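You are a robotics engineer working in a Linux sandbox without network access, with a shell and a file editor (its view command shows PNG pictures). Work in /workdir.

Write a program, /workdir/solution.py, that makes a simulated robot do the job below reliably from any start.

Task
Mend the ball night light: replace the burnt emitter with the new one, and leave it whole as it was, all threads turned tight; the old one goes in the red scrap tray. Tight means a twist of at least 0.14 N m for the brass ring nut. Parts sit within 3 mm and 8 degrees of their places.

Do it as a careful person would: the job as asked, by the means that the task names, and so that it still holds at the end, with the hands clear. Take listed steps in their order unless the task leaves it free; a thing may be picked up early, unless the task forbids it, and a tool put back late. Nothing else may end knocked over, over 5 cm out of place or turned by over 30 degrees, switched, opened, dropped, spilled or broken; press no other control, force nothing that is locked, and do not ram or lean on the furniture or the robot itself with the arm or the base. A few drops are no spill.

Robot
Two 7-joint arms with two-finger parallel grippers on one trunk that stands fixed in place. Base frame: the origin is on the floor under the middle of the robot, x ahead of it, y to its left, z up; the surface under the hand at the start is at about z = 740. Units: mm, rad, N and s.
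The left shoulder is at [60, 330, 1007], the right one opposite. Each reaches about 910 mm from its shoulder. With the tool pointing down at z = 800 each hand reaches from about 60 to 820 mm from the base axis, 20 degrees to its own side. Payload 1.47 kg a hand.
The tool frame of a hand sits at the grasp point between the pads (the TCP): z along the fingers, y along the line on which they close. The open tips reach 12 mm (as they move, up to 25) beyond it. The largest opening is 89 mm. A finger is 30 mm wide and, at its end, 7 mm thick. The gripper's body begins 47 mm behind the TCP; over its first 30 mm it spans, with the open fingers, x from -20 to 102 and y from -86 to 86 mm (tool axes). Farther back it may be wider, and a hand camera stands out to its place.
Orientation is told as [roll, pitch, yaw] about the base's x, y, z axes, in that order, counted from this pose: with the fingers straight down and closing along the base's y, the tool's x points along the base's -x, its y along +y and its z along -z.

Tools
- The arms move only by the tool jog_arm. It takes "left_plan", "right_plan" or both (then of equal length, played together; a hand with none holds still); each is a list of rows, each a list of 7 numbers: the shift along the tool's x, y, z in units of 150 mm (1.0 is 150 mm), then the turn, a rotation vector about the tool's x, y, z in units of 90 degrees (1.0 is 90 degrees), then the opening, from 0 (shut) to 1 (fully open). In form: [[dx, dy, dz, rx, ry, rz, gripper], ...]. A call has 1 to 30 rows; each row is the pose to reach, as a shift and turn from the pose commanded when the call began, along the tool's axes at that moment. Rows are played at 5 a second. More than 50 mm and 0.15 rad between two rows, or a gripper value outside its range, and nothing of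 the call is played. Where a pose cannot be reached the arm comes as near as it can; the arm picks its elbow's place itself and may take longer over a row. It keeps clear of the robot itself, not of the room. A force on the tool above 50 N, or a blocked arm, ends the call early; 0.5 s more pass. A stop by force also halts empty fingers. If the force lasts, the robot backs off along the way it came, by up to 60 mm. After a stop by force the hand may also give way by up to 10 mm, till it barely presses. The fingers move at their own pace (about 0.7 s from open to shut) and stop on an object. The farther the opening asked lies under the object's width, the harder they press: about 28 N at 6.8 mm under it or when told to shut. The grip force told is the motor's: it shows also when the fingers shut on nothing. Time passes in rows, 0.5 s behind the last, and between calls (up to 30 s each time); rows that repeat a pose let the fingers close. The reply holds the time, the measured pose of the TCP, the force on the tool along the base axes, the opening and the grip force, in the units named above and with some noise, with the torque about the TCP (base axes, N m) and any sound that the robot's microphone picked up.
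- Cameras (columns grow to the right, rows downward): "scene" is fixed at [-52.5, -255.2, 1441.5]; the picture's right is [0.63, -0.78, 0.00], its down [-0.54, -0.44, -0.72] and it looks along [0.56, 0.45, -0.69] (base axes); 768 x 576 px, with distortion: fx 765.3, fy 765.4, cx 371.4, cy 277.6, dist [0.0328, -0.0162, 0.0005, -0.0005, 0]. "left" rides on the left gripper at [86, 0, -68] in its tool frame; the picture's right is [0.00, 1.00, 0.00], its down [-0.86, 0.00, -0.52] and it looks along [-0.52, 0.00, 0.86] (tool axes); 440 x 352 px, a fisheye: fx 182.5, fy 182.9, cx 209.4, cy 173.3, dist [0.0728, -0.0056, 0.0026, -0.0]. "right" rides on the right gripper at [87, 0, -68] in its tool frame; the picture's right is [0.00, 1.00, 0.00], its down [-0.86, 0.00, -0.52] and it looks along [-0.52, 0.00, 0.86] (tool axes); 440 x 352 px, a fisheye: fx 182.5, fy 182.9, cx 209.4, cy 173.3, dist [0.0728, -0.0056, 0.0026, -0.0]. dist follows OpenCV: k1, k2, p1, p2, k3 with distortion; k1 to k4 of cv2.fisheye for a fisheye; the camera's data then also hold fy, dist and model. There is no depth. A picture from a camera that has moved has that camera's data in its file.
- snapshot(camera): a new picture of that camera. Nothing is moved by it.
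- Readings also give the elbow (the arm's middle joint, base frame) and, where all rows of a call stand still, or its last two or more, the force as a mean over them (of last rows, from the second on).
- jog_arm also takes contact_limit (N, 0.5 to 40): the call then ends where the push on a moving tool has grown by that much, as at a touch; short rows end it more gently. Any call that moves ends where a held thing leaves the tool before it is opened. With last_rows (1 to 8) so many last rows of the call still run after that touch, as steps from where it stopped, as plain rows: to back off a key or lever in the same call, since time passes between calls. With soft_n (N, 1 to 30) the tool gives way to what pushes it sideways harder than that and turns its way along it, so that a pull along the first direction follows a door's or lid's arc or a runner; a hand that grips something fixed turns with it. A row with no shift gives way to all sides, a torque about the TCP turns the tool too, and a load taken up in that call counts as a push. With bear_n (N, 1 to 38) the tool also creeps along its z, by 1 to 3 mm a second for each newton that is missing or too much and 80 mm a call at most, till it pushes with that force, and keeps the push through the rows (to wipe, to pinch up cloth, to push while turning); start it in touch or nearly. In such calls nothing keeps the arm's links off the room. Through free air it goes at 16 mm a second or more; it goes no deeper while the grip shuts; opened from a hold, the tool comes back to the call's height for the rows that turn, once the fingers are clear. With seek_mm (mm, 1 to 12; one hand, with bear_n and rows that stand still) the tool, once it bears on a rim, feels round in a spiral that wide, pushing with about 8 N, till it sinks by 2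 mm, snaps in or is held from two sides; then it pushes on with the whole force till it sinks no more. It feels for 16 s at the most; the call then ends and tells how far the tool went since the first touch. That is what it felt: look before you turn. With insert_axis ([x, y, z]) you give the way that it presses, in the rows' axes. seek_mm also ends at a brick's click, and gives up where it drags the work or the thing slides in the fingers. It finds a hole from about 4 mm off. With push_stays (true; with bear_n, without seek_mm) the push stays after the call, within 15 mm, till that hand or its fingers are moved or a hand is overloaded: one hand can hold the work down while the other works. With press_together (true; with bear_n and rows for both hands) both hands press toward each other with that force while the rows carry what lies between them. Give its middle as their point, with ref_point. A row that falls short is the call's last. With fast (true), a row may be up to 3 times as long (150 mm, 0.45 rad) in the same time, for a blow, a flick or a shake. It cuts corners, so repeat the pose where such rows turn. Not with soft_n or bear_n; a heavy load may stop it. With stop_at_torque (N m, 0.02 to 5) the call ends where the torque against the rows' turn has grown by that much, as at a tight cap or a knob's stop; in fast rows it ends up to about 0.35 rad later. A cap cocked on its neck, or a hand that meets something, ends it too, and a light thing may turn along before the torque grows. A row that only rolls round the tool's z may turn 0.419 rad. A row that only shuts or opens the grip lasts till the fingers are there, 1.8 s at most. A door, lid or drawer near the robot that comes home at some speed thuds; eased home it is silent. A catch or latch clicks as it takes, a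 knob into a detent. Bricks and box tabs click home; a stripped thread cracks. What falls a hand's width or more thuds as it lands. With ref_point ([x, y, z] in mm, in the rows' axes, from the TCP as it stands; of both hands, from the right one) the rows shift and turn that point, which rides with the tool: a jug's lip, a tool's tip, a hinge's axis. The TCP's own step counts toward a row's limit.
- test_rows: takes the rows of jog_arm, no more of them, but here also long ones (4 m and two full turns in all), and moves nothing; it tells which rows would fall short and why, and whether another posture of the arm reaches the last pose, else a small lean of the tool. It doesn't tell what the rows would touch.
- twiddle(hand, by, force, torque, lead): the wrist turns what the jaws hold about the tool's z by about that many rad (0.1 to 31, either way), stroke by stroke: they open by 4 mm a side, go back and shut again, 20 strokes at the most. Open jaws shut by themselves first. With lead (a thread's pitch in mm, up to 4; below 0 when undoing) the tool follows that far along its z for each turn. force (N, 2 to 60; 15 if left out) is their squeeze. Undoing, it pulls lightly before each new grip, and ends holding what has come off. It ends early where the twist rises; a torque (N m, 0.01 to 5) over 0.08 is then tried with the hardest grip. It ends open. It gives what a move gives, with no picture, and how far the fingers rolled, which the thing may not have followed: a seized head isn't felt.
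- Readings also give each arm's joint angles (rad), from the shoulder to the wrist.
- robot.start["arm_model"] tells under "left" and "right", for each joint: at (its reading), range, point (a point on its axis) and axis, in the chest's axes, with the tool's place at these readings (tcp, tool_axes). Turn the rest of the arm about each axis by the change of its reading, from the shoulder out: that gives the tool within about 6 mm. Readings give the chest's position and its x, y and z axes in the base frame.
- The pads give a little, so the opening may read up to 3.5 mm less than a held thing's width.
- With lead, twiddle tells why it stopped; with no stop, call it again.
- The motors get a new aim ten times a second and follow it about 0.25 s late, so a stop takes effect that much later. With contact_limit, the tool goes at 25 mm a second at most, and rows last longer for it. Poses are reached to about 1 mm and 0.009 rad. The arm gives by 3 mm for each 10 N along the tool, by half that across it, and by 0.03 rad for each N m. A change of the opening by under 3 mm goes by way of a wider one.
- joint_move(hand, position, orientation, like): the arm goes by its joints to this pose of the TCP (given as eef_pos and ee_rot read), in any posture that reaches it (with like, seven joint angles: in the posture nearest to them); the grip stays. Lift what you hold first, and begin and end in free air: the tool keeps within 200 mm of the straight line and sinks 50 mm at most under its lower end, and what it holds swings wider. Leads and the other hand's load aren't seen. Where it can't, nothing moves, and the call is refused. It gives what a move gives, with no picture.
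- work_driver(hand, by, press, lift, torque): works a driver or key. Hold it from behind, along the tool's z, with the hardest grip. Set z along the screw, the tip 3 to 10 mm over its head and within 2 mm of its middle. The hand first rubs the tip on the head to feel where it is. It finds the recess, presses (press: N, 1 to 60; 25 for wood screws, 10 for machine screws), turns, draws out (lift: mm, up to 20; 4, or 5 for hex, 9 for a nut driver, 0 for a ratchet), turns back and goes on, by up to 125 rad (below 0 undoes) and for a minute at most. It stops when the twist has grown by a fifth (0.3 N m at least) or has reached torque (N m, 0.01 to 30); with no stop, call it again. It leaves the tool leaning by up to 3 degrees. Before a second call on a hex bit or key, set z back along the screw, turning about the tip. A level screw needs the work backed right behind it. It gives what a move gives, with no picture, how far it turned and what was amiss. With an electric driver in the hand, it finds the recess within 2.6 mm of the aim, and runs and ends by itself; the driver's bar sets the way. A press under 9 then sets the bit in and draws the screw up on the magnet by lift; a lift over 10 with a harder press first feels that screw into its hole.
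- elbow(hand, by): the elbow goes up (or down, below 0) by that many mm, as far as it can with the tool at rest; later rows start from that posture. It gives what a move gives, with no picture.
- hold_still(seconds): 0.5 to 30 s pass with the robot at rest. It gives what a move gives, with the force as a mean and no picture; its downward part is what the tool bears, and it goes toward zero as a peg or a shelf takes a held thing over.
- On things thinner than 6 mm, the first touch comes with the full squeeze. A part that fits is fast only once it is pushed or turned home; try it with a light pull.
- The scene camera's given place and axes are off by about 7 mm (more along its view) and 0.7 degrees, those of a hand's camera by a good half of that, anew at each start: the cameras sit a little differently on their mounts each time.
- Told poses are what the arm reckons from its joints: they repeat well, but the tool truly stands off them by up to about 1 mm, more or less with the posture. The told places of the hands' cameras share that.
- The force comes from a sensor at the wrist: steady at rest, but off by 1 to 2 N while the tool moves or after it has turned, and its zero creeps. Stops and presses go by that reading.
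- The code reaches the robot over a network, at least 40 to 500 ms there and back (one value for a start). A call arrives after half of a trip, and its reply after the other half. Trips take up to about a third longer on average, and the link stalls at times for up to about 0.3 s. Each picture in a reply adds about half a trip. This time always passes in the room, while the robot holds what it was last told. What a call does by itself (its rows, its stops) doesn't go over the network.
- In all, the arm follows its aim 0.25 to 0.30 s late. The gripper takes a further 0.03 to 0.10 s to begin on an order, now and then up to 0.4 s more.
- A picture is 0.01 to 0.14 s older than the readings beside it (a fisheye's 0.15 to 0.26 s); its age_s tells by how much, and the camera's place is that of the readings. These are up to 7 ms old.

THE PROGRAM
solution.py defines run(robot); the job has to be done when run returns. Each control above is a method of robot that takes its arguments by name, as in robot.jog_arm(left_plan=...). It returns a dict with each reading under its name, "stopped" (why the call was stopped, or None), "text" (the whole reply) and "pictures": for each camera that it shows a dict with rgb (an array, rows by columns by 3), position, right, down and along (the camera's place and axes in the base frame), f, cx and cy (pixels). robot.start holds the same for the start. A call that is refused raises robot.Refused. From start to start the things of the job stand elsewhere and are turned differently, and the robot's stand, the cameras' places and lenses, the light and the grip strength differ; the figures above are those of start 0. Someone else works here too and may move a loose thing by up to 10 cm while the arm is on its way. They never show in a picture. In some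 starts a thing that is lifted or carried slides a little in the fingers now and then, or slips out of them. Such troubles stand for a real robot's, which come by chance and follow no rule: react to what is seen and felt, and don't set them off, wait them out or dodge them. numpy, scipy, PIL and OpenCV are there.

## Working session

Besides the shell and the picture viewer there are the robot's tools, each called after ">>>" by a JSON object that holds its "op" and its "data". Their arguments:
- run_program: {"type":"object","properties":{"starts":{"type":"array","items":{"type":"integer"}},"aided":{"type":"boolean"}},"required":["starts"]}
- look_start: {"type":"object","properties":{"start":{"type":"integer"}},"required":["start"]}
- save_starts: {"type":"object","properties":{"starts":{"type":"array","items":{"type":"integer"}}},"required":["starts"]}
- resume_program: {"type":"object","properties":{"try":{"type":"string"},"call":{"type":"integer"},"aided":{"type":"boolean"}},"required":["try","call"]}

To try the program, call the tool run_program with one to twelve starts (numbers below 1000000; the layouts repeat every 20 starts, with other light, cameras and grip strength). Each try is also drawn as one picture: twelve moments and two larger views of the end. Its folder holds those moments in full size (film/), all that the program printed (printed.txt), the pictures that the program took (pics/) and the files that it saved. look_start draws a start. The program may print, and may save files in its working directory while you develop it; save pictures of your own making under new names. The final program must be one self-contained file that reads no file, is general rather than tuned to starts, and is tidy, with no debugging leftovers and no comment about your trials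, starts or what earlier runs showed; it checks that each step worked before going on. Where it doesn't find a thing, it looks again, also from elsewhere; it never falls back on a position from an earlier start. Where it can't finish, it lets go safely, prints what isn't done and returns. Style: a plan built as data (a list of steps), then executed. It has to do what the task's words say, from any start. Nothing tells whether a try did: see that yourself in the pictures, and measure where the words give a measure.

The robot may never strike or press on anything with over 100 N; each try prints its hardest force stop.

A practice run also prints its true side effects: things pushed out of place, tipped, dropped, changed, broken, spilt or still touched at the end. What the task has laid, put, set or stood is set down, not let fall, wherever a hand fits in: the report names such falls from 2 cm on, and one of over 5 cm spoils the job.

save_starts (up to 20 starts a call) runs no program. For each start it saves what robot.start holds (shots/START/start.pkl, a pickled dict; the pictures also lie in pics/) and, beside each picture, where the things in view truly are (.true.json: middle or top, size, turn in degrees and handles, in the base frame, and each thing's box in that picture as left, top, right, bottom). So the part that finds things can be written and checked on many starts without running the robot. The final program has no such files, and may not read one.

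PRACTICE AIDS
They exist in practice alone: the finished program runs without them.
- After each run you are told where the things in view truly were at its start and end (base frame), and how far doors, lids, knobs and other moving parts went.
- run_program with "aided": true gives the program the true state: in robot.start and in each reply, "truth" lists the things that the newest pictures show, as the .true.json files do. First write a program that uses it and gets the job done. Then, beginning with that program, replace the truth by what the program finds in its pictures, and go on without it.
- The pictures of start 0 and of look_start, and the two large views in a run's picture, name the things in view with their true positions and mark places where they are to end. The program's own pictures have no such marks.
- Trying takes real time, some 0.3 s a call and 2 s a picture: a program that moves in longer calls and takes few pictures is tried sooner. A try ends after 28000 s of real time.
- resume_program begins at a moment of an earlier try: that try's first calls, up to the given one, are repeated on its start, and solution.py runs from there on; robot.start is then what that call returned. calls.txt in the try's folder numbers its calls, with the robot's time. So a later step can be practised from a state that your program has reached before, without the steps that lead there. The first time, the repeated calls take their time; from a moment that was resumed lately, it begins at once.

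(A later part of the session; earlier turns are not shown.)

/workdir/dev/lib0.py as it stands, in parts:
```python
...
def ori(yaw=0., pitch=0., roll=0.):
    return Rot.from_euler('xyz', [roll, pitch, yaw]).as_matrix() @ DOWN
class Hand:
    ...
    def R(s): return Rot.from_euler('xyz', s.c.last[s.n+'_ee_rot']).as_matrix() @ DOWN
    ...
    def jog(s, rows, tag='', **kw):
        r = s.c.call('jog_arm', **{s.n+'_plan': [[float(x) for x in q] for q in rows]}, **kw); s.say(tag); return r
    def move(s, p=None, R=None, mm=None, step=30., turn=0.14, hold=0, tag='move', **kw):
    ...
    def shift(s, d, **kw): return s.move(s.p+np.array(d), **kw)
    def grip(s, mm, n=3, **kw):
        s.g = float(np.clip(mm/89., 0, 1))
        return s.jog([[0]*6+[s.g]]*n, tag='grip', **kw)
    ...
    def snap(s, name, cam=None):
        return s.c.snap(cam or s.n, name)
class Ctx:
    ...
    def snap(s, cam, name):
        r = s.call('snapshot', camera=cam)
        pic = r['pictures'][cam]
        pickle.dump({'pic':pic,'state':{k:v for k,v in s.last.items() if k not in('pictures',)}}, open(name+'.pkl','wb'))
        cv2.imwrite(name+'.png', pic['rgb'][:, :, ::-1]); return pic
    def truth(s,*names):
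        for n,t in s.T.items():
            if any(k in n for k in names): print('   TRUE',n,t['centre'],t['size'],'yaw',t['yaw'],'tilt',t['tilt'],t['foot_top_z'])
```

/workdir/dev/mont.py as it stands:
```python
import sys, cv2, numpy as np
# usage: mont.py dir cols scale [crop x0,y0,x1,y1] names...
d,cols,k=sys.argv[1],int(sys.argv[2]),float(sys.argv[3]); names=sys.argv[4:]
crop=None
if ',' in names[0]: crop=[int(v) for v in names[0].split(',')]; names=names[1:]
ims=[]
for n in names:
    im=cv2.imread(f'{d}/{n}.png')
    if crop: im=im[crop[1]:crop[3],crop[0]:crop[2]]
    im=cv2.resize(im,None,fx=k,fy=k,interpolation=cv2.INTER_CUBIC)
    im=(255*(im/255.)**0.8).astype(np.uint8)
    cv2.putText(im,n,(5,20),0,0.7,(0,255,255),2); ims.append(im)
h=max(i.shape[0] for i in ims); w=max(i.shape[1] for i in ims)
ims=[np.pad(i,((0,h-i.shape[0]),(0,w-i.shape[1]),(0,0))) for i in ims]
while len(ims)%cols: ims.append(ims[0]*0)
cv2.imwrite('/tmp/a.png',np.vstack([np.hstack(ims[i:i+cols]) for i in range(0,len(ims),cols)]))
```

>>> {"op": "run_program", "data": {"starts": [0], "aided": true}}

```text
start 0: the program ran to its end; ended at 69 s after 48 calls; force stops 0; side effects: none; picture: runs/010_start0/film.png
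truly, at the start (base frame, mm): night light foot middle [383.0, 83.0, 770.0], turned -41.0 degrees; silver reflector middle [383.0, 83.0, 803.0], turned -41.0 degrees; new emitter middle [337.0, -101.0, 755.0], turned 61.0 degrees; brass ring nut middle [383.0, 83.0, 783.0], turned -41.0 degrees; night light ball middle [383.0, 83.0, 834.0], turned -41.0 degrees; red scrap tray top [481.0, -59.0, 752.0], turned 5.0 degrees; red scrap tray middle [481.0, -59.0, 759.0], turned 5.0 degrees; green project board middle [425.0, 12.0, 748.0], turned -87.0 degrees; night light leaflet middle [716.0, 41.0, 873.0], turned -99.0 degrees
truly, at the end (base frame, mm): night light foot middle [383.0, 83.0, 770.0], turned -41.0 degrees; silver reflector middle [383.0, 83.0, 803.0], turned -41.0 degrees; new emitter middle [337.0, -101.0, 755.0], turned 61.0 degrees; brass ring nut middle [383.0, 83.0, 783.0], turned -41.0 degrees; night light ball middle [383.0, 83.0, 834.0], turned -41.0 degrees; red scrap tray top [481.0, -59.0, 752.0], turned 5.0 degrees; green project board middle [425.0, 12.0, 748.0], turned -87.0 degrees; red scrap tray middle [481.0, -59.0, 759.0], turned 5.0 degrees; night light leaflet middle [716.0, 41.0, 873.0], turned -99.0 degrees
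  0.44] [-2. -4. -1.] 33.5 [0.616, 0.283, 0.19, 1.878, -0.066, 0.986, -1.899]
 x+.25 [-0.04  0.67  0.54] [-2. -4. -1.] 34.5 [0.616, 0.286, 0.19, 1.873, -0.068, 0.988, -1.899]
 x+.25 [-0.29  0.67  0.54] [-2. -4. -1.] 35.5 [0.616, 0.286, 0.19, 1.873, -0.068, 0.988, -1.899]
 y-.25 [-0.29  0.92  0.54] [-2. -4. -1.] 36.4 [0.616, 0.286, 0.19, 1.873, -0.068, 0.988, -1.899]
 y-.25 [0.31 0.27 0.44] [-2. -4. -1.] 37.4 [0.614, 0.286, 0.188, 1.874, -0.068, 0.988, -1.902]
 y-.25 [0.21 0.62 0.54] [-2. -4. -1.] 38.4 [0.614, 0.284, 0.188, 1.874, -0.068, 0.988, -1.902]
 y-.25 [0.21 0.87 0.54] [-2. -4. -1.] 39.3 [0.614, 0.284, 0.188, 1.874, -0.068, 0.988, -1.902]
 z-10 [-0.39  0.37  0.14] [-2. -4. -1.] 41.1 [0.614, 0.297, 0.188, 1.89, -0.072, 0.96, -1.899]
 z-10 cl [0.01 0.67 0.14] [-2. -4. -1.] 43.8 [0.614, 0.311, 0.188, 1.902, -0.075, 0.935, -1.895]
 z-10 h3 [-0.19  0.47 -0.46] [-2. -4. -1.] 46.2 [0.614, 0.325, 0.188, 1.915, -0.08, 0.909, -1.892]
big [-0.03  0.39 -0.18] [ 0. -6. -0.] 49.4 [0.74, 0.208, 0.105, 1.962, -0.031, 0.969, -0.785]
 zero [-0.03  0.69  0.02] [-1. -5.  2.] 50.3 [0.738, 0.209, 0.106, 1.962, -0.031, 0.969, -0.787]
 zero [-0.03  0.69  0.02] [-1. -5.  2.] 51.3 [0.738, 0.209, 0.106, 1.962, -0.031, 0.969, -0.787]
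 zero5 [-0.13  0.69  0.02] [-1. -5.  2.] 53.0 [0.738, 0.209, 0.106, 1.962, -0.031, 0.969, -0.787]
 hold [-0.13  0.69  0.02] [-1. -5.  2.] 54.8 [0.738, 0.209, 0.106, 1.962, -0.031, 0.969, -0.787]
 x+.25 [-0.38  0.69  0.02] [-1. -5.  2.] 55.7 [0.738, 0.209, 0.106, 1.962, -0.031, 0.969, -0.787]
 x+.25 [-0.63  0.69  0.02] [-1. -5.  2.] 56.7 [0.738, 0.209, 0.106, 1.962, -0.031, 0.969, -0.787]
 x+.25 [-0.88  0.69  0.02] [-1. -5.  2.] 57.7 [0.738, 0.209, 0.106, 1.962, -0.031, 0.969, -0.787]
 x+.25 [0.57 0.39 0.02] [-1. -5.  2.] 58.6 [0.738, 0.211, 0.105, 1.957, -0.031, 0.97, -0.789]
 y-.25 [0.47 0.64 0.02] [-1. -5.  2.] 59.6 [0.738, 0.211, 0.105, 1.958, -0.031, 0.97, -0.789]
 y-.25 [-0.83  0.49 -0.18] [-1. -5.  2.] 60.5 [0.738, 0.208, 0.105, 1.962, -0.031, 0.969, -0.789]
 y-.25 [-0.73  0.74 -0.18] [-1. -5.  2.] 61.5 [0.738, 0.208, 0.105, 1.962, -0.031, 0.969, -0.789]
 y-.25 [-0.73  0.99 -0.18] [-1. -5.  2.] 62.5 [0.738, 0.208, 0.105, 1.962, -0.031, 0.969, -0.789]
 z-10 [-0.43  0.79  0.42] [-1. -5.  2.] 64.2 [0.737, 0.222, 0.106, 1.974, -0.033, 0.944, -0.787]
 z-10 cl [-0.33  1.39  0.12] [-1. -5.  2.] 67.0 [0.737, 0.237, 0.106, 1.984, -0.037, 0.918, -0.785]
 z-10 h3 [ 0.07  0.49 -0.18] [-1. -5.  2.] 69.4 [0.794, 0.248, 0.044, 1.998, -0.019, 0.89, -0.799]
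```

```bash
cd /workdir; head -24 runs/010_start0/printed.txt
```

```text
big [-0.04 -0.07 -0.08] [-2. -0.  0.] 3.1 [0.667, 0.089, 0.038, 2.171, -0.007, 0.883, -0.96]
 zero [0.06 0.03 0.02] [-2. -0.  2.] 4.0 [0.667, 0.089, 0.038, 2.171, -0.005, 0.881, -0.962]
 zero [0.06 0.03 0.02] [-2. -0.  4.] 5.0 [0.667, 0.089, 0.038, 2.171, -0.005, 0.881, -0.962]
 zero5 [0.06 0.03 0.02] [-2. -0.  2.] 6.8 [0.667, 0.089, 0.038, 2.171, -0.005, 0.881, -0.962]
 hold [0.06 0.03 0.02] [-2. -0.  2.] 8.5 [0.667, 0.089, 0.038, 2.171, -0.005, 0.881, -0.962]
 x+.25 [-0.19  0.03  0.02] [-2. -0.  4.] 9.4 [0.667, 0.089, 0.038, 2.171, -0.005, 0.881, -0.962]
 x+.25 [-0.44  0.03  0.02] [-2. -0.  2.] 10.4 [0.667, 0.089, 0.038, 2.171, -0.005, 0.881, -0.962]
 x+.25 [-0.69  0.03  0.02] [-2. -0.  2.] 11.4 [0.667, 0.089, 0.038, 2.171, -0.005, 0.881, -0.962]
 x+.25 [-0.34  0.53  0.02] [-2. -0.  2.] 12.3 [0.667, 0.093, 0.038, 2.168, -0.005, 0.883, -0.962]
 y-.25 [-0.34  0.78  0.12] [-2. -0.  4.] 13.3 [0.667, 0.093, 0.038, 2.168, -0.005, 0.883, -0.962]
 y-.25 [-0.34 -0.47  0.12] [-2. -0.  2.] 14.2 [0.665, 0.089, 0.038, 2.173, -0.005, 0.881, -0.963]
 y-.25 [-0.34 -0.12  0.02] [-2. -0.  2.] 15.2 [0.665, 0.089, 0.038, 2.171, -0.005, 0.881, -0.963]
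 y-.25 [-0.34  0.13  0.02] [-2. -0.  2.] 16.2 [0.665, 0.089, 0.038, 2.171, -0.005, 0.881, -0.963]
 z-10 [-0.14  0.23 -0.28] [-2. -0.  2.] 17.9 [0.663, 0.106, 0.038, 2.183, -0.007, 0.853, -0.963]
 z-10 cl [-0.14  0.33  0.32] [-2. -0.  4.] 20.7 [0.663, 0.122, 0.04, 2.194, -0.009, 0.827, -0.962]
 z-10 h3 [0.06 0.63 0.02] [-2. -0.  4.] 23.0 [0.661, 0.141, 0.04, 2.204, -0.009, 0.798, -0.96]
big [-0.09 -0.03  0.44] [-3. -2.  2.] 26.2 [0.616, 0.283, 0.19, 1.876, -0.068, 0.988, -1.901]
 zero [-0.19  0.07  0.44] [-2. -4. -1.] 27.2 [0.616, 0.283, 0.19, 1.878, -0.066, 0.986, -1.899]
 zero [-0.19  0.07  0.44] [-2. -4. -1.] 28.1 [0.616, 0.283, 0.19, 1.878, -0.066, 0.986, -1.899]
 zero5 [-0.19  0.07  0.44] [-2. -4. -1.] 29.9 [0.616, 0.283, 0.19, 1.878, -0.066, 0.986, -1.899]
 hold [-0.19  0.07  0.44] [-2. -4. -1.] 31.6 [0.616, 0.283, 0.19, 1.878, -0.066, 0.986, -1.899]
 x+.25 [-0.44  0.07  0.44] [-2. -4. -1.] 32.6 [0.616, 0.283, 0.19, 1.878, -0.066, 0.986, -1.899]
 x+.25 [-0.69  0.07  0.44] [-2. -4. -1.] 33.5 [0.616, 0.283, 0.19, 1.878, -0.066, 0.986, -1.899]
 x+.25 [-0.04  0.67  0.54] [-2. -4. -1.] 34.5 [0.616, 0.286, 0.19, 1.873, -0.068, 0.988, -1.899]
```

```bash
cd /workdir
cat > dev/e10.py <<'EOF'
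def run(robot):
    c=Ctx(robot); L,R=c.L,c.Rr
    f=np.array([382.4,83.1])
    R.move([*f,860],ori(0),mm=32)
    R.move([*f,816.3],ori(0),step=10,hold=1)
    R.grip(27); R.grip(19); R.snap('m1')
    for i in range(4): R.jog([[0,0,-1/150,0,0,0,R.g]]*2)
    R.shift([0,0,35],step=5); R.snap('m2'); c.truth('burnt','foot')
    R.move([481,-59,850],ori(np.radians(-85)))
    R.move([481,-59,792],ori(np.radians(-85)))
    R.move([481,-59,778],ori(np.radians(-85)),step=1,contact_limit=2); R.snap('m3'); c.truth('burnt')
    R.grip(34); R.shift([0,0,70]); R.snap('m4'); c.truth('burnt')
    R.move([*f,860],ori(0),mm=89);R.snap('k0')
    R.move([*f,820],ori(0),mm=89);R.snap('k1')
    R.move([f[0]+40,f[1],800],ori(0),mm=89);R.snap('k2')
    R.move([f[0]+86,f[1],800],ori(0),mm=89);R.snap('k3')
    R.move([f[0]+70,f[1],860],ori(0),mm=89)
    R.move([f[0]-20,f[1],860],ori(0,-0.4),mm=89)
    R.move([f[0]+15,f[1],795],ori(0,-0.4),mm=89,contact_limit=4);R.snap('k4')
    R.move([*f,860],ori(0),mm=89)
    e=[337,-101]
    R.move([*e,860],ori(0),mm=89)
    R.move([e[0]+20,e[1],772],ori(0,-0.5),mm=89,contact_limit=4);R.snap('k5')
    R.move([e[0]+86,e[1],772],ori(0),mm=89);R.snap('k6')
    R.move([e[0]+40,e[1],772],ori(0),mm=89);R.snap('k7')
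    R.move([*e,860],ori(0),mm=89)
EOF
cat dev/lib0.py dev/e10.py > solution.py
```

```text
(no output)
```

>>> {"op": "resume_program", "data": {"try": "009_start0", "call": 183, "aided": true}}

```text
start 0: the program ran to its end; ended at 342 s after 39 calls; force stops 0; side effects: none; picture: runs/011_start0/film.png
truly, at the start (base frame, mm): night light foot middle [383.0, 83.0, 770.0], turned -41.0 degrees; silver reflector middle [383.0, 83.0, 803.0], turned -41.0 degrees; new emitter middle [337.0, -101.0, 755.0], turned 61.0 degrees; brass ring nut middle [383.0, 83.0, 783.0], turned -41.0 degrees; night light ball middle [383.0, 83.0, 834.0], turned -41.0 degrees; red scrap tray top [481.0, -59.0, 752.0], turned 5.0 degrees; red scrap tray middle [481.0, -59.0, 759.0], turned 5.0 degrees; green project board middle [425.0, 12.0, 748.0], turned -87.0 degrees; night light leaflet middle [716.0, 41.0, 873.0], turned -99.0 degrees
truly, at the end (base frame, mm): night light foot middle [382.0, 83.0, 770.0], turned -40.0 degrees; frosted lens middle [379.0, -20.0, 754.0], turned -40.0 degrees; silver reflector middle [380.0, 264.0, 767.0], turned -41.0 degrees; new emitter middle [337.0, -101.0, 755.0], turned 61.0 degrees; brass ring nut middle [379.0, 190.0, 756.0], turned 62.0 degrees; night light ball middle [465.0, 184.0, 768.0], turned -40.0 degrees; burnt emitter middle [484.0, -58.0, 759.0], turned -126.0 degrees; red scrap tray top [484.0, -59.0, 752.0], turned 4.0 degrees; green project board middle [425.0, 12.0, 748.0], turned -87.0 degrees; red scrap tray middle [484.0, -59.0, 759.0], turned 4.0 degrees; night light leaflet middle [716.0, 41.0, 873.0], turned -99.0 degrees
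0.7, -1.1, 0.3] T [0.14, 0.1, -0.01] w 24.1 g 15.8 j7 -0.965 
13 move r t 305.6 [480.6, -58.5, 792.3] [0.002, -0.002, -1.487] F [1.1, -1.0, -0.4] T [0.14, 0.17, -0.01] w 24.1 g 16.0 j7 -0.911 
14 move r t 308.8 [481.3, -58.7, 782.9] [-0.003, 0.005, -1.477] F [-0.4, 0.0, 0.1] T [0.01, -0.06, 0.0] w 24.1 g 16.4 j7 -0.922 ['stopped in row 12 (right hand): the force on the tool change']
   TRUE burnt emitter [481.0, -58.0, 759.0] [24.0, 24.0, 15.0] yaw -125.0 tilt 0 [752.0, 767.0]
16 grip r t 310.8 [481.4, -58.7, 782.9] [-0.003, 0.005, -1.477] F [-0.4, -0.1, 0.2] T [0.01, -0.06, -0.01] w 34.0 g 0.0 j7 -0.922 
17 move r t 312.3 [480.1, -58.9, 853.5] [-0.001, 0.005, -1.478] F [-0.2, 0.1, -0.1] T [-0.01, -0.04, -0.01] w 34.0 g 0.2 j7 -0.986 
   TRUE burnt emitter [481.0, -58.0, 759.0] [24.0, 24.0, 15.0] yaw -126.0 tilt 0 [752.0, 767.0]
19 move r t 315.6 [383.6, 83.2, 859.3] [-0.001, 0.002, 0.002] F [-0.5, 0.9, 0.3] T [-0.14, -0.09, -0.01] w 88.7 g 0.1 j7 -2.0 
21 move r t 317.1 [382.6, 83.5, 820.4] [-0.001, 0.002, 0.0] F [-0.9, 0.6, 0.5] T [-0.07, -0.14, -0.01] w 88.7 g 0.2 j7 -1.953 
23 move r t 318.8 [422.5, 82.5, 799.8] [0.002, -0.003, -0.005] F [-1.0, 0.8, 0.0] T [-0.12, -0.15, -0.01] w 88.7 g 0.0 j7 -1.979 
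25 move r t 320.3 [468.5, 83.0, 799.6] [0.0, -0.003, 0.004] F [-0.9, 0.8, 0.2] T [-0.1, -0.14, -0.01] w 88.7 g 0.1 j7 -2.054 
27 move r t 322.0 [452.0, 83.1, 860.1] [-0.003, 0.0, -0.007] F [-0.9, 0.5, -0.2] T [-0.08, -0.13, -0.01] w 88.7 g 0.0 j7 -2.066 
28 move r t 323.7 [362.1, 83.3, 860.8] [0.005, -0.398, 0.005] F [-0.8, 0.8, -0.1] T [-0.11, -0.11, -0.05] w 88.7 g 0.0 j7 -1.527 
29 move r t 327.5 [397.6, 82.3, 794.5] [0.0, -0.4, 0.0] F [0.1, 0.1, 0.5] T [0.0, 0.05, -0.01] w 88.7 g 0.1 j7 -1.388 
31 move r t 329.2 [382.8, 84.0, 859.7] [0.002, -0.004, -0.007] F [0.2, 0.4, 0.1] T [-0.06, 0.01, 0.0] w 88.7 g 0.0 j7 -1.974 
32 move r t 331.4 [337.4, -101.6, 861.7] [-0.004, 0.002, 0.005] F [0.0, 0.5, 0.5] T [-0.08, 0.01, -0.01] w 88.7 g 0.0 j7 -2.649 
33 move r t 335.9 [357.0, -100.2, 771.7] [0.0, -0.497, -0.003] F [0.3, -0.3, -0.2] T [0.05, 0.02, 0.03] w 88.7 g 0.1 j7 -1.895 
35 move r t 337.9 [422.4, -101.1, 771.9] [0.002, -0.001, -0.002] F [0.5, -0.3, 0.5] T [0.05, 0.06, 0.0] w 88.7 g 0.1 j7 -2.761 
37 move r t 340.3 [378.5, -101.7, 772.2] [-0.004, 0.002, 0.002] F [-0.2, -0.1, -0.1] T [0.03, -0.03, 0.0] w 88.7 g 0.2 j7 -2.649 
39 move r t 342.2 [336.2, -101.5, 860.0] [-0.002, -0.002, 0.002] F [-0.2, -0.2, 0.2] T [0.03, -0.03, 0.0] w 88.7 g 0.0 j7 -2.302
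```

```bash
cd /workdir; sed -n 1,17p runs/011_start0/printed.txt; python3 dev/mont.py runs/011_start0 4 2.5 120,20,300,260 m1 m2 m3 m4 k0 k1 k2 k3 k4 k5 k6 k7
```

```text
1 move r t 288.7 [382.6, 82.8, 859.8] [0.005, 0.003, 0.0] F [0.4, -0.1, 0.2] T [0.02, 0.07, -0.01] w 31.6 g 0.1 j7 -2.007 
2 move r t 290.6 [382.3, 83.4, 816.7] [-0.004, 0.0, 0.0] F [0.6, -0.1, 0.4] T [0.0, 0.1, 0.0] w 31.6 g 0.1 j7 -1.948 
3 grip r t 292.2 [382.4, 83.4, 816.8] [-0.002, 0.0, 0.0] F [0.7, 0.1, 0.1] T [-0.02, 0.11, 0.0] w 26.9 g 0.0 j7 -1.948 
4 grip r t 293.8 [382.4, 83.3, 816.9] [-0.002, 0.0, 0.0] F [0.5, -0.2, 0.4] T [0.0, 0.08, -0.02] w 24.1 g 16.4 j7 -1.95 
6  r t 295.3 [382.4, 83.3, 816.9] [-0.002, 0.0, 0.0] F [1.2, 0.6, -2.2] T [0.03, 0.09, -0.01] w 24.1 g 15.7 j7 -1.95 
7  r t 296.4 [382.4, 83.2, 816.9] [-0.002, 0.0, 0.0] F [1.3, 0.8, -5.1] T [0.06, 0.07, 0.0] w 24.1 g 16.1 j7 -1.95 
8  r t 297.6 [382.2, 83.5, 817.8] [-0.002, 0.0, 0.0] F [0.5, 0.4, -5.6] T [0.05, 0.03, -0.01] w 24.1 g 16.1 j7 -1.951 
9  r t 298.8 [382.2, 83.5, 817.8] [-0.002, 0.0, 0.0] F [0.4, 0.1, -5.6] T [0.05, 0.05, 0.0] w 24.1 g 15.7 j7 -1.951 
10 move r t 300.9 [382.7, 82.9, 855.5] [-0.002, 0.0, 0.0] F [0.4, -0.4, -0.1] T [0.04, 0.06, -0.01] w 24.1 g 15.6 j7 -1.995 ['heard: pop']
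   TRUE night light foot [382.0, 83.0, 770.0] [100.0, 100.0, 44.0] yaw -40.0 tilt 0 [748.0, 792.0]
   TRUE burnt emitter [382.0, 83.0, 832.0] [24.0, 24.0, 15.0] yaw -41.0 tilt 0 [825.0, 839.0]
12 move r t 304.3 [480.4, -59.2, 849.7] [-0.002, -0.004, -1.487] F [0.7, -1.1, 0.3] T [0.14, 0.1, -0.01] w 24.1 g 15.8 j7 -0.965 
13 move r t 305.6 [480.6, -58.5, 792.3] [0.002, -0.002, -1.487] F [1.1, -1.0, -0.4] T [0.14, 0.17, -0.01] w 24.1 g 16.0 j7 -0.911 
14 move r t 308.8 [481.3, -58.7, 782.9] [-0.003, 0.005, -1.477] F [-0.4, 0.0, 0.1] T [0.01, -0.06, 0.0] w 24.1 g 16.4 j7 -0.922 ['stopped in row 12 (right hand): the force on the tool change']
   TRUE burnt emitter [481.0, -58.0, 759.0] [24.0, 24.0, 15.0] yaw -125.0 tilt 0 [752.0, 767.0]
16 grip r t 310.8 [481.4, -58.7, 782.9] [-0.003, 0.005, -1.477] F [-0.4, -0.1, 0.2] T [0.01, -0.06, -0.01] w 34.0 g 0.0 j7 -0.922 
17 move r t 312.3 [480.1, -58.9, 853.5] [-0.001, 0.005, -1.478] F [-0.2, 0.1, -0.1] T [-0.01, -0.04, -0.01] w 34.0 g 0.2 j7 -0.986 
```

View /tmp/a.png

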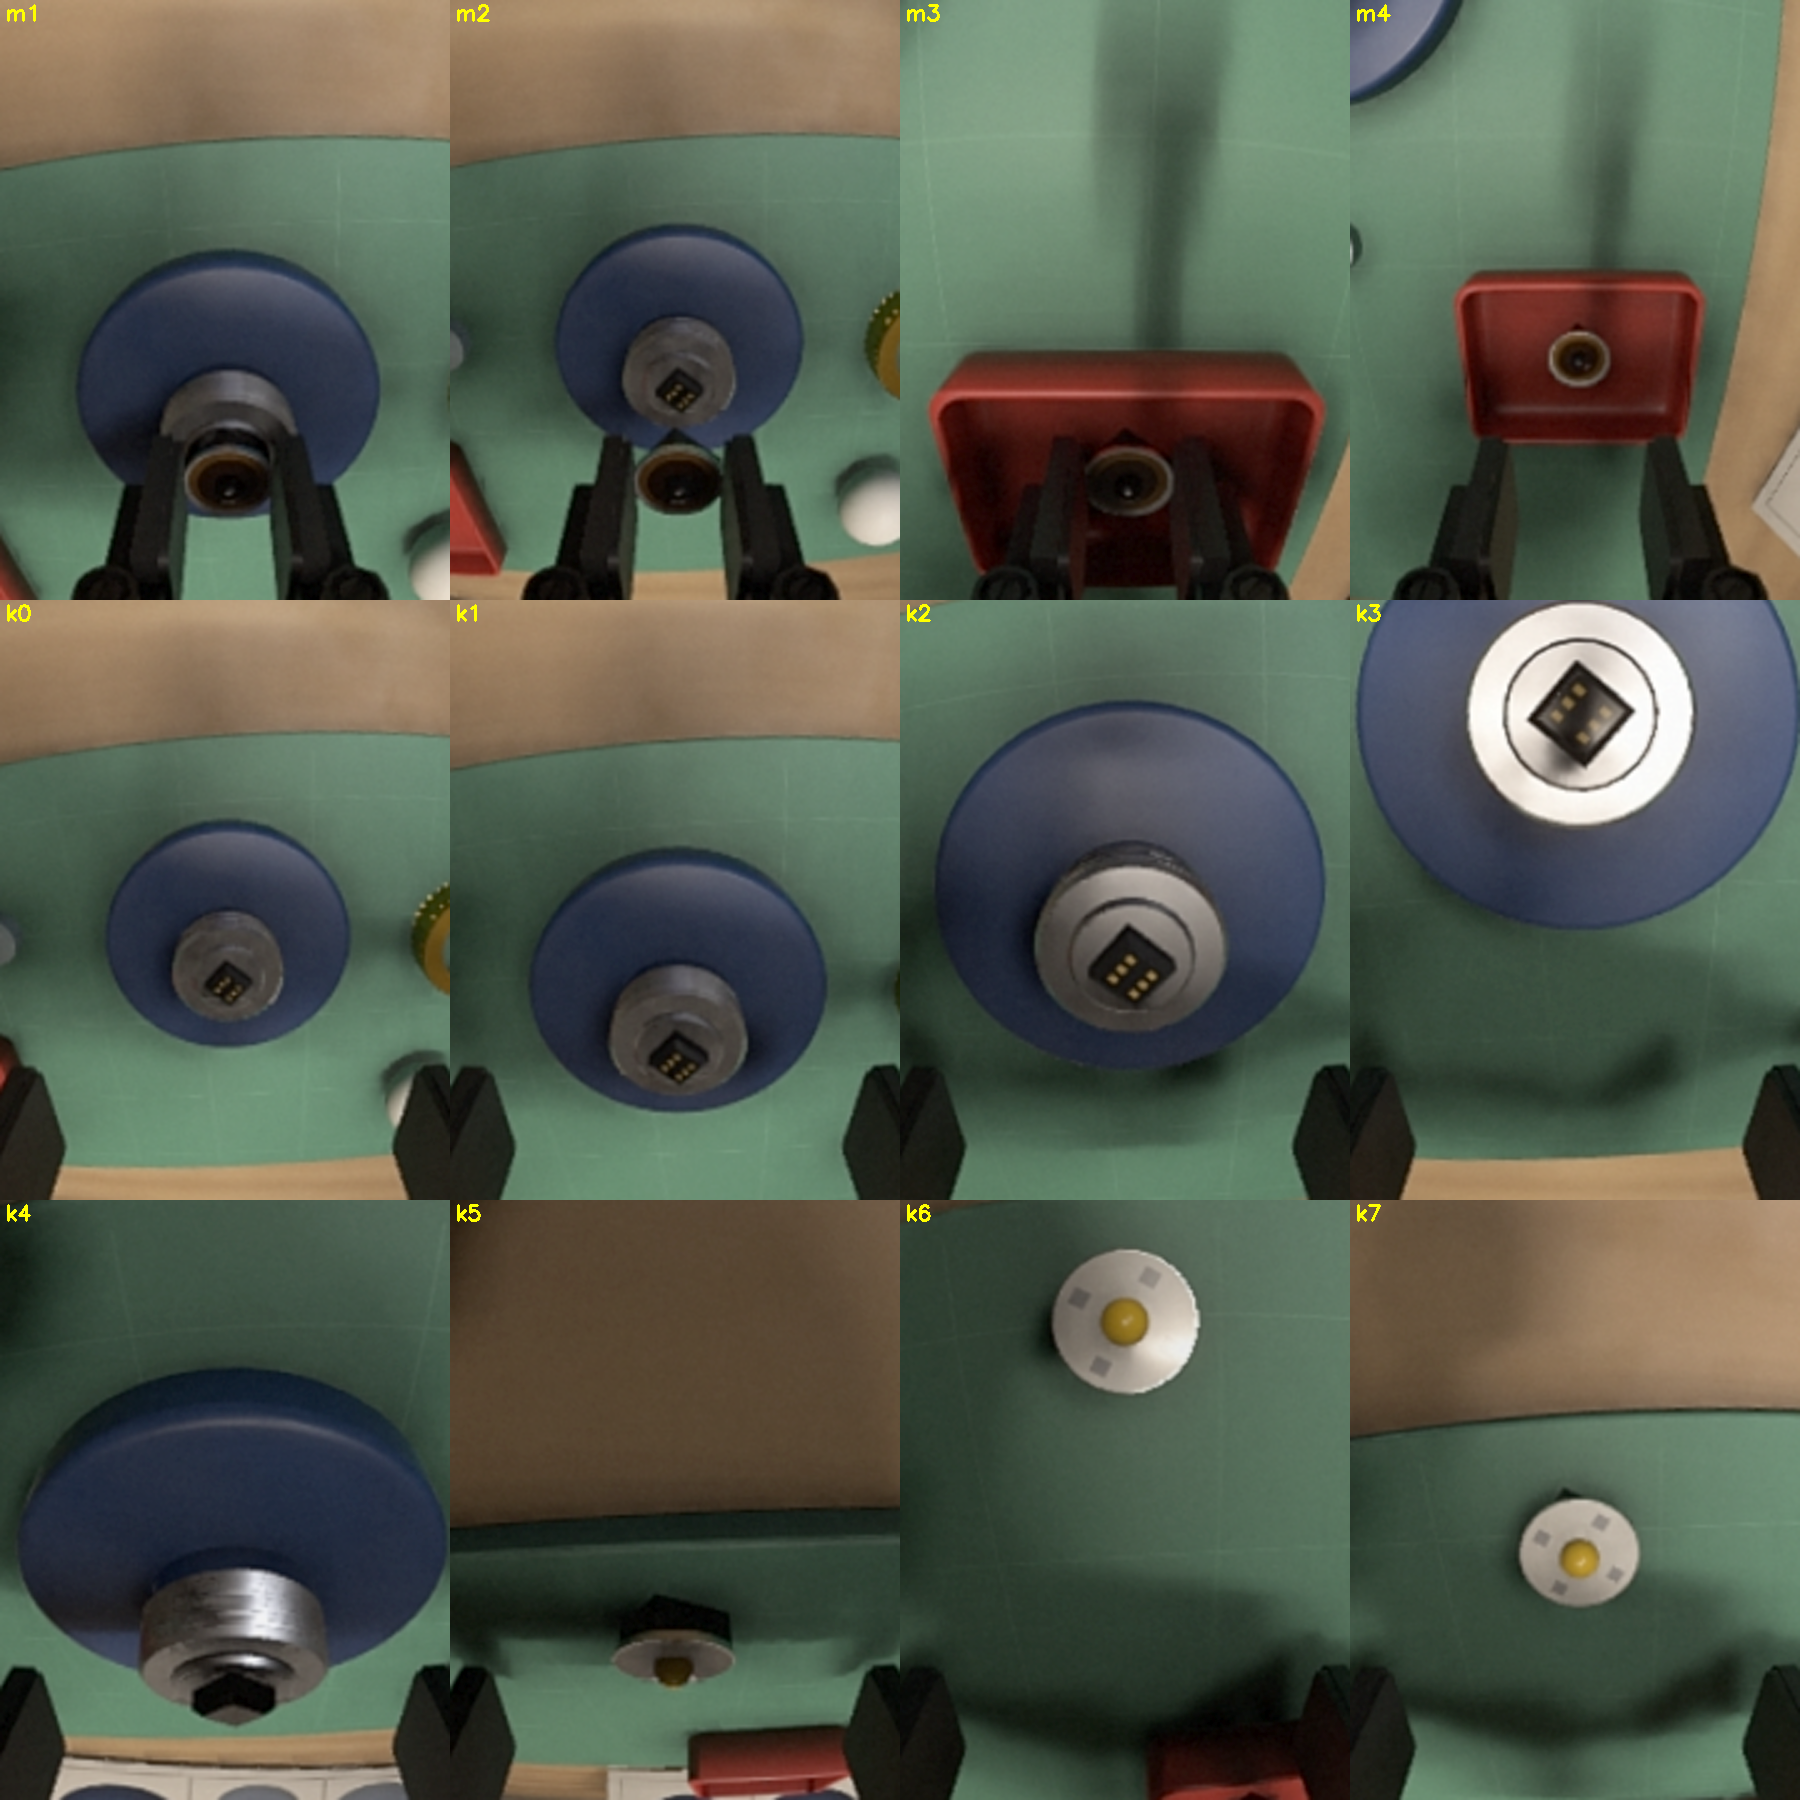

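```bash
cd /workdir
cat > dev/e11.py <<'EOF'
def run(robot):
    c=Ctx(robot); L,R=c.L,c.Rr
    f=np.array([382.4,83.1]); e=[337.2,-101]
    y0=np.radians(-29); y1=np.radians(-40)
    R.move([*e,800],ori(y0),mm=36)
    R.move([*e,777.5],ori(y0),step=8,hold=1)
    R.grip(28); R.grip(18); R.snap('m1')
    R.shift([0,0,70]); R.snap('m2'); c.truth('new')
    R.move([*f,848],ori(y1)); R.snap('m3')
    R.move([*f,826],ori(y1),hold=1); R.snap('m4'); c.truth('new','foot')
    R.move([*f,812],ori(y1),step=1,contact_limit=3); R.snap('m5'); c.truth('new','foot')
    R.jog([[0,0,0,0,0,0,R.g]]*8,bear_n=5); R.snap('m6'); c.truth('new','foot')
    R.jog([[0,0,0,0,0,0,R.g]]*8,bear_n=10); R.snap('m7'); c.truth('new','foot')
    R.grip(32); R.snap('m8'); c.truth('new','foot')
    R.shift([0,0,10],mm=54)
    R.move([*f,797],ori(y1),hold=1,step=8); R.grip(44); R.grip(33)
    for i in range(5): R.jog([[0,0,-1.5/150,0,0,0,R.g]]*3)
    R.snap('m9'); c.truth('new','foot')
    R.move([*f,796],ori(y1),step=1); R.grip(54); R.snap('m9'); c.truth('new','foot')
EOF
cat dev/lib0.py dev/e11.py > solution.py
```

```text
(no output)
```

>>> {"op": "resume_program", "data": {"try": "011_start0", "call": 222, "aided": true}}

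```text
start 0: the program ran to its end; ended at 384 s after 32 calls; force stops 0; side effects: none; picture: runs/012_start0/film.png
truly, at the start (base frame, mm): night light foot middle [383.0, 83.0, 770.0], turned -41.0 degrees; silver reflector middle [383.0, 83.0, 803.0], turned -41.0 degrees; new emitter middle [337.0, -101.0, 755.0], turned 61.0 degrees; brass ring nut middle [383.0, 83.0, 783.0], turned -41.0 degrees; night light ball middle [383.0, 83.0, 834.0], turned -41.0 degrees; red scrap tray top [481.0, -59.0, 752.0], turned 5.0 degrees; red scrap tray middle [481.0, -59.0, 759.0], turned 5.0 degrees; green project board middle [425.0, 12.0, 748.0], turned -87.0 degrees; night light leaflet middle [716.0, 41.0, 873.0], turned -99.0 degrees
truly, at the end (base frame, mm): night light foot middle [383.0, 84.0, 770.0], turned -41.0 degrees; frosted lens middle [379.0, -20.0, 754.0], turned -40.0 degrees; silver reflector middle [380.0, 264.0, 767.0], turned -41.0 degrees; new emitter middle [383.0, 84.0, 794.0], turned 50.0 degrees; brass ring nut middle [379.0, 190.0, 756.0], turned 62.0 degrees; night light ball middle [465.0, 184.0, 768.0], turned -40.0 degrees; burnt emitter middle [484.0, -58.0, 759.0], turned -126.0 degrees; red scrap tray top [484.0, -59.0, 752.0], turned 4.0 degrees; green project board middle [425.0, 12.0, 748.0], turned -87.0 degrees; red scrap tray middle [484.0, -59.0, 759.0], turned 4.0 degrees; night light leaflet middle [716.0, 41.0, 873.0], turned -99.0 degrees
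-40.0 tilt 0 [748.0, 792.0]
   TRUE new emitter [382.0, 83.0, 798.0] [24.0, 24.0, 15.0] yaw 50.0 tilt 3 [790.0, 806.0]
16  r t 362.5 [382.3, 83.4, 815.7] [-0.002, -0.001, -0.698] F [-2.9, -3.3, 8.3] T [-0.11, 0.15, 0.02] w 24.1 g 16.4 j7 -1.747 ['heard: snap']
   TRUE night light foot [382.0, 83.0, 770.0] [100.0, 100.0, 44.0] yaw -40.0 tilt 0 [748.0, 792.0]
   TRUE new emitter [382.0, 83.0, 794.0] [24.0, 24.0, 15.0] yaw 50.0 tilt 4 [786.0, 802.0]
18 grip r t 364.9 [382.3, 83.4, 815.7] [0.0, -0.003, -0.698] F [0.4, 0.1, 0.3] T [-0.03, 0.06, 0.02] w 31.6 g 0.0 j7 -1.747 
   TRUE night light foot [382.0, 83.0, 770.0] [100.0, 100.0, 44.0] yaw -40.0 tilt 0 [748.0, 792.0]
   TRUE new emitter [382.0, 83.0, 794.0] [24.0, 24.0, 15.0] yaw 50.0 tilt 3 [786.0, 802.0]
20 move r t 366.7 [382.8, 82.5, 820.6] [-0.002, -0.003, -0.698] F [0.2, -0.1, 0.2] T [0.02, 0.02, 0.01] w 53.7 g 0.1 j7 -1.744 
21 move r t 368.3 [382.6, 83.6, 797.6] [0.002, 0.005, -0.7] F [-0.1, 0.0, 0.2] T [0.0, 0.0, 0.02] w 53.7 g 0.2 j7 -1.778 
22 grip r t 369.8 [382.6, 83.5, 797.7] [0.002, 0.005, -0.7] F [0.0, 0.1, 0.2] T [-0.02, 0.01, 0.01] w 43.5 g 0.1 j7 -1.778 
23 grip r t 371.9 [382.3, 83.1, 797.7] [0.0, 0.005, -0.7] F [-2.2, -1.9, 2.0] T [0.12, -0.06, 0.06] w 40.1 g 27.1 j7 -1.778 
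24  r t 373.3 [382.1, 83.1, 797.7] [0.002, 0.005, -0.7] F [1.7, 1.6, -4.1] T [0.02, 0.03, 0.02] w 40.1 g 27.1 j7 -1.778 
25  r t 374.6 [381.4, 82.4, 797.7] [0.0, 0.005, -0.698] F [-0.1, -0.5, -7.1] T [0.02, 0.07, 0.01] w 40.1 g 27.4 j7 -1.778 
26  r t 376.0 [381.9, 83.7, 799.1] [0.0, 0.005, -0.698] F [0.2, 0.1, -9.1] T [0.0, 0.03, 0.01] w 40.1 g 27.9 j7 -1.777 
27  r t 377.4 [381.8, 83.1, 800.4] [0.0, 0.006, -0.7] F [0.2, -0.2, -8.6] T [0.02, 0.03, 0.01] w 40.1 g 27.8 j7 -1.777 
28  r t 378.7 [382.1, 82.9, 801.3] [0.0, 0.006, -0.7] F [0.2, -0.1, -8.7] T [0.02, 0.04, 0.0] w 40.1 g 27.5 j7 -1.775 
   TRUE night light foot [382.0, 83.0, 774.0] [100.0, 100.0, 44.0] yaw -40.0 tilt 0 [752.0, 796.0]
   TRUE new emitter [382.0, 83.0, 797.0] [24.0, 24.0, 15.0] yaw 50.0 tilt 3 [789.0, 805.0]
30 move r t 381.0 [382.1, 83.5, 798.1] [0.005, -0.003, -0.7] F [-0.8, 0.3, -6.8] T [-0.01, 0.06, -0.02] w 40.1 g 27.0 j7 -1.77 
31 grip r t 383.4 [382.3, 83.6, 797.9] [0.002, -0.003, -0.7] F [0.5, -0.2, 0.3] T [0.02, 0.08, 0.01] w 54.4 g 0.1 j7 -1.77 
   TRUE night light foot [383.0, 84.0, 770.0] [100.0, 100.0, 44.0] yaw -41.0 tilt 0 [748.0, 792.0]
   TRUE new emitter [383.0, 84.0, 794.0] [24.0, 24.0, 15.0] yaw 50.0 tilt 3 [786.0, 802.0]
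```

```bash
cd /workdir; sed -n 1,21p runs/012_start0/printed.txt
```

```text
1 move r t 343.8 [338.4, -100.3, 799.6] [0.004, 0.0, -0.506] F [-0.1, -0.2, -0.4] T [0.03, -0.01, 0.01] w 35.7 g 0.1 j7 -1.913 
2 move r t 345.3 [336.1, -102.0, 777.9] [0.002, 0.002, -0.504] F [0.3, -0.1, 0.0] T [0.01, 0.05, 0.01] w 35.7 g 0.2 j7 -1.991 
3 grip r t 346.9 [336.2, -102.0, 778.0] [0.003, 0.002, -0.506] F [0.3, -0.1, -0.2] T [0.02, 0.05, 0.01] w 27.5 g 0.0 j7 -1.991 
4 grip r t 348.4 [336.2, -102.0, 778.0] [0.003, 0.002, -0.506] F [0.2, -0.2, -0.2] T [0.04, 0.03, 0.01] w 24.1 g 16.6 j7 -1.991 
6 move r t 350.1 [336.8, -101.7, 847.7] [0.003, 0.002, -0.504] F [0.3, 0.0, -0.3] T [0.01, 0.04, 0.0] w 24.1 g 16.2 j7 -1.831 
   TRUE new emitter [337.0, -102.0, 826.0] [24.0, 24.0, 15.0] yaw 61.0 tilt 1 [818.0, 833.0]
8 move r t 352.8 [382.5, 83.9, 847.7] [-0.005, -0.002, -0.698] F [-0.2, -0.6, -0.2] T [0.08, -0.04, 0.01] w 24.1 g 16.9 j7 -1.689 
10 move r t 354.3 [382.0, 82.9, 825.6] [-0.002, -0.001, -0.698] F [0.2, -0.5, -0.3] T [0.08, 0.03, -0.01] w 24.1 g 16.5 j7 -1.733 
   TRUE night light foot [382.0, 83.0, 770.0] [100.0, 100.0, 44.0] yaw -40.0 tilt 0 [748.0, 792.0]
   TRUE new emitter [382.0, 83.0, 803.0] [24.0, 24.0, 15.0] yaw 50.0 tilt 1 [796.0, 811.0]
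12 move r t 357.1 [382.2, 83.0, 820.4] [-0.002, -0.001, -0.698] F [0.3, 0.1, 0.1] T [0.05, 0.01, 0.01] w 24.1 g 16.6 j7 -1.74 ['stopped in row 8 (right hand): the force on the tool changed']
   TRUE night light foot [382.0, 83.0, 770.0] [100.0, 100.0, 44.0] yaw -40.0 tilt 0 [748.0, 792.0]
   TRUE new emitter [382.0, 83.0, 798.0] [24.0, 24.0, 15.0] yaw 50.0 tilt 3 [790.0, 806.0]
14  r t 359.8 [382.3, 83.1, 820.0] [-0.002, -0.001, -0.698] F [-1.3, -1.7, 4.4] T [-0.03, 0.07, 0.0] w 24.1 g 16.5 j7 -1.742 
   TRUE night light foot [382.0, 83.0, 770.0] [100.0, 100.0, 44.0] yaw -40.0 tilt 0 [748.0, 792.0]
   TRUE new emitter [382.0, 83.0, 798.0] [24.0, 24.0, 15.0] yaw 50.0 tilt 3 [790.0, 806.0]
16  r t 362.5 [382.3, 83.4, 815.7] [-0.002, -0.001, -0.698] F [-2.9, -3.3, 8.3] T [-0.11, 0.15, 0.02] w 24.1 g 16.4 j7 -1.747 ['heard: snap']
   TRUE night light foot [382.0, 83.0, 770.0] [100.0, 100.0, 44.0] yaw -40.0 tilt 0 [748.0, 792.0]
   TRUE new emitter [382.0, 83.0, 794.0] [24.0, 24.0, 15.0] yaw 50.0 tilt 4 [786.0, 802.0]
18 grip r t 364.9 [382.3, 83.4, 815.7] [0.0, -0.003, -0.698] F [0.4, 0.1, 0.3] T [-0.03, 0.06, 0.02] w 31.6 g 0.0 j7 -1.747 
   TRUE night light foot [382.0, 83.0, 770.0] [100.0, 100.0, 44.0] yaw -40.0 tilt 0 [748.0, 792.0]
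```

```bash
cd /workdir
cat > dev/e12.py <<'EOF'
def run(robot):
    c=Ctx(robot); L,R=c.L,c.Rr
    f=np.array([382.9,83.7])
    y1=np.radians(-40)
    def still(n=8,**kw): R.jog([[0,0,0,0,0,0,R.g]]*n,tag='still',**kw)
    R.move([*f,830],ori(y1)); R.grip(12); R.move([*f,824],ori(y1),hold=1)
    R.move([*f,815],ori(y1),step=1,contact_limit=3); still(bear_n=15); R.shift([0,0,30]); R.snap('p0'); c.truth('new')
    R.move([379.2,-20,850],ori(0),mm=34); R.move([379.2,-20,775.5],ori(0),hold=1); R.grip(26); R.grip(17); R.shift([0,0,70])
    R.move([*f,846],ori(0)); R.move([*f,831],ori(0),hold=1); R.snap('p1'); c.truth('lens')
    R.move([*f,818],ori(0),step=1,contact_limit=2); R.snap('p2'); c.truth('lens')
    still(bear_n=6);  R.snap('p3'); c.truth('lens')
    R.grip(32); R.shift([0,0,40]); R.snap('p4'); c.truth('lens','new')
    R.move([380,264.3,860],ori(0),mm=46); R.move([380,264.3,778],ori(0),hold=1); R.grip(36); R.grip(26); R.shift([0,0,80])
    R.move([*f,858],ori(0)); R.move([*f,841],ori(0),hold=1); R.snap('q1'); c.truth('refl')
    R.move([*f,810],ori(0),step=1.5,contact_limit=2); R.snap('q2'); c.truth('refl')
    still(bear_n=6);  R.snap('q3'); c.truth('refl')
    R.grip(44); R.shift([0,0,50]); R.snap('q4'); c.truth('refl')
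    R.move([379.2,190,860],ori(0),mm=64); R.move([379.2,190,773],ori(0),hold=1); R.grip(56); R.grip(46); R.shift([0,0,90])
    R.move([*f,863],ori(0)); R.move([*f,843],ori(0),hold=1); R.snap('r1'); c.truth('nut')
    R.move([*f,800],ori(0),step=1.5,contact_limit=2); R.snap('r2'); c.truth('nut')
    still(bear_n=3);  R.snap('r3'); c.truth('nut')
EOF
cat dev/lib0.py dev/e12.py > solution.py
```

```text
(no output)
```

>>> {"op": "resume_program", "data": {"try": "012_start0", "call": 254, "aided": true}}

```text
start 0: the program ran to its end; ended at 460 s after 49 calls; force stops 0; side effects: night ring is still touched; picture: runs/013_start0/film.png
truly, at the start (base frame, mm): night light foot middle [383.0, 83.0, 770.0], turned -41.0 degrees; silver reflector middle [383.0, 83.0, 803.0], turned -41.0 degrees; new emitter middle [337.0, -101.0, 755.0], turned 61.0 degrees; brass ring nut middle [383.0, 83.0, 783.0], turned -41.0 degrees; night light ball middle [383.0, 83.0, 834.0], turned -41.0 degrees; red scrap tray top [481.0, -59.0, 752.0], turned 5.0 degrees; red scrap tray middle [481.0, -59.0, 759.0], turned 5.0 degrees; green project board middle [425.0, 12.0, 748.0], turned -87.0 degrees; night light leaflet middle [716.0, 41.0, 873.0], turned -99.0 degrees
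truly, at the end (base frame, mm): night light foot middle [383.0, 84.0, 770.0], turned -41.0 degrees; frosted lens middle [382.0, 85.0, 802.0], turned -41.0 degrees; silver reflector middle [383.0, 85.0, 803.0], turned -42.0 degrees; new emitter middle [383.0, 84.0, 793.0], turned 49.0 degrees; brass ring nut middle [383.0, 84.0, 788.0], turned 62.0 degrees; night light ball middle [465.0, 184.0, 768.0], turned -40.0 degrees; burnt emitter middle [484.0, -58.0, 759.0], turned -126.0 degrees; red scrap tray top [484.0, -59.0, 752.0], turned 4.0 degrees; green project board middle [425.0, 12.0, 748.0], turned -87.0 degrees; red scrap tray middle [484.0, -59.0, 759.0], turned 4.0 degrees; night light leaflet middle [716.0, 41.0, 873.0], turned -99.0 degrees
.0, -0.2] T [0.0, -0.02, -0.01] w 31.3 g 16.3 j7 -2.466 
   TRUE silver reflector [383.0, 84.0, 829.0] [39.0, 39.0, 38.0] yaw -41.0 tilt 0 [810.0, 848.0]
31 move r t 433.0 [382.6, 83.6, 815.1] [0.0, -0.001, 0.007] F [0.3, 0.2, 0.0] T [-0.01, 0.06, 0.0] w 31.3 g 16.2 j7 -2.506 ['stopped in row 19 (right hand): the force on the tool change']
   TRUE silver reflector [382.0, 84.0, 803.0] [39.0, 39.0, 38.0] yaw -41.0 tilt 0 [784.0, 822.0]
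33 still r t 435.8 [383.2, 84.2, 815.2] [0.002, -0.001, 0.007] F [-0.9, -1.9, 7.1] T [-0.04, 0.09, 0.03] w 31.3 g 15.8 j7 -2.508 
   TRUE silver reflector [383.0, 84.0, 803.0] [39.0, 39.0, 38.0] yaw -42.0 tilt 0 [784.0, 822.0]
35 grip r t 438.1 [383.2, 84.3, 815.2] [0.0, -0.001, 0.007] F [0.0, -0.2, 0.1] T [0.04, 0.0, 0.0] w 43.5 g 0.1 j7 -2.506 
36 move r t 439.2 [382.8, 82.8, 861.3] [0.002, -0.001, 0.007] F [-0.4, -0.1, -0.2] T [0.01, -0.05, 0.0] w 43.5 g 0.0 j7 -2.461 
   TRUE silver reflector [383.0, 84.0, 803.0] [39.0, 39.0, 38.0] yaw -42.0 tilt 0 [784.0, 822.0]
38 move r t 441.3 [379.1, 191.0, 859.6] [0.0, -0.002, 0.0] F [-0.1, 0.2, 0.0] T [-0.03, -0.02, -0.01] w 63.6 g 0.0 j7 -2.36 
39 move r t 442.9 [379.4, 189.4, 772.9] [0.0, -0.002, 0.0] F [-0.3, -0.2, 0.2] T [0.06, -0.05, 0.01] w 63.6 g 0.0 j7 -2.417 
40 grip r t 444.4 [379.3, 189.6, 773.2] [-0.005, 0.005, 0.0] F [-0.1, -0.1, -0.1] T [0.03, -0.02, 0.0] w 55.8 g 0.0 j7 -2.417 
41 grip r t 446.0 [379.2, 189.8, 773.6] [-0.005, 0.005, 0.0] F [0.0, 0.1, 0.2] T [0.01, 0.01, 0.0] w 52.0 g 22.5 j7 -2.416 
42 move r t 447.4 [378.5, 188.7, 863.1] [-0.005, 0.003, 0.0] F [0.1, 0.1, -1.3] T [-0.02, 0.01, 0.01] w 52.0 g 22.2 j7 -2.363 
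43 move r t 448.9 [382.3, 84.0, 862.3] [0.002, 0.001, -0.002] F [0.0, 0.0, -1.2] T [0.0, 0.01, -0.01] w 52.0 g 22.2 j7 -2.452 
44 move r t 450.1 [383.4, 83.5, 843.6] [0.002, -0.002, -0.001] F [-0.1, -0.3, -1.0] T [0.06, -0.03, 0.01] w 52.0 g 21.8 j7 -2.477 
   TRUE brass ring nut [383.0, 84.0, 826.0] [52.0, 52.0, 16.0] yaw 62.0 tilt 1 [818.0, 834.0]
46 move r t 456.3 [382.9, 84.3, 808.5] [0.002, -0.002, -0.001] F [0.2, 0.4, -1.6] T [-0.06, 0.04, 0.0] w 52.0 g 22.3 j7 -2.52 ['stopped in row 26 (right hand): the force on the tool change']
   TRUE brass ring nut [383.0, 84.0, 791.0] [52.0, 52.0, 16.0] yaw 62.0 tilt 0 [783.0, 799.0]
48 still r t 459.1 [383.1, 84.2, 805.2] [0.0, -0.002, -0.001] F [-0.5, -0.5, 2.3] T [-0.12, 0.06, 0.0] w 52.0 g 21.5 j7 -2.524 
   TRUE brass ring nut [383.0, 84.0, 788.0] [52.0, 52.0, 16.0] yaw 62.0 tilt 0 [780.0, 796.0]
```

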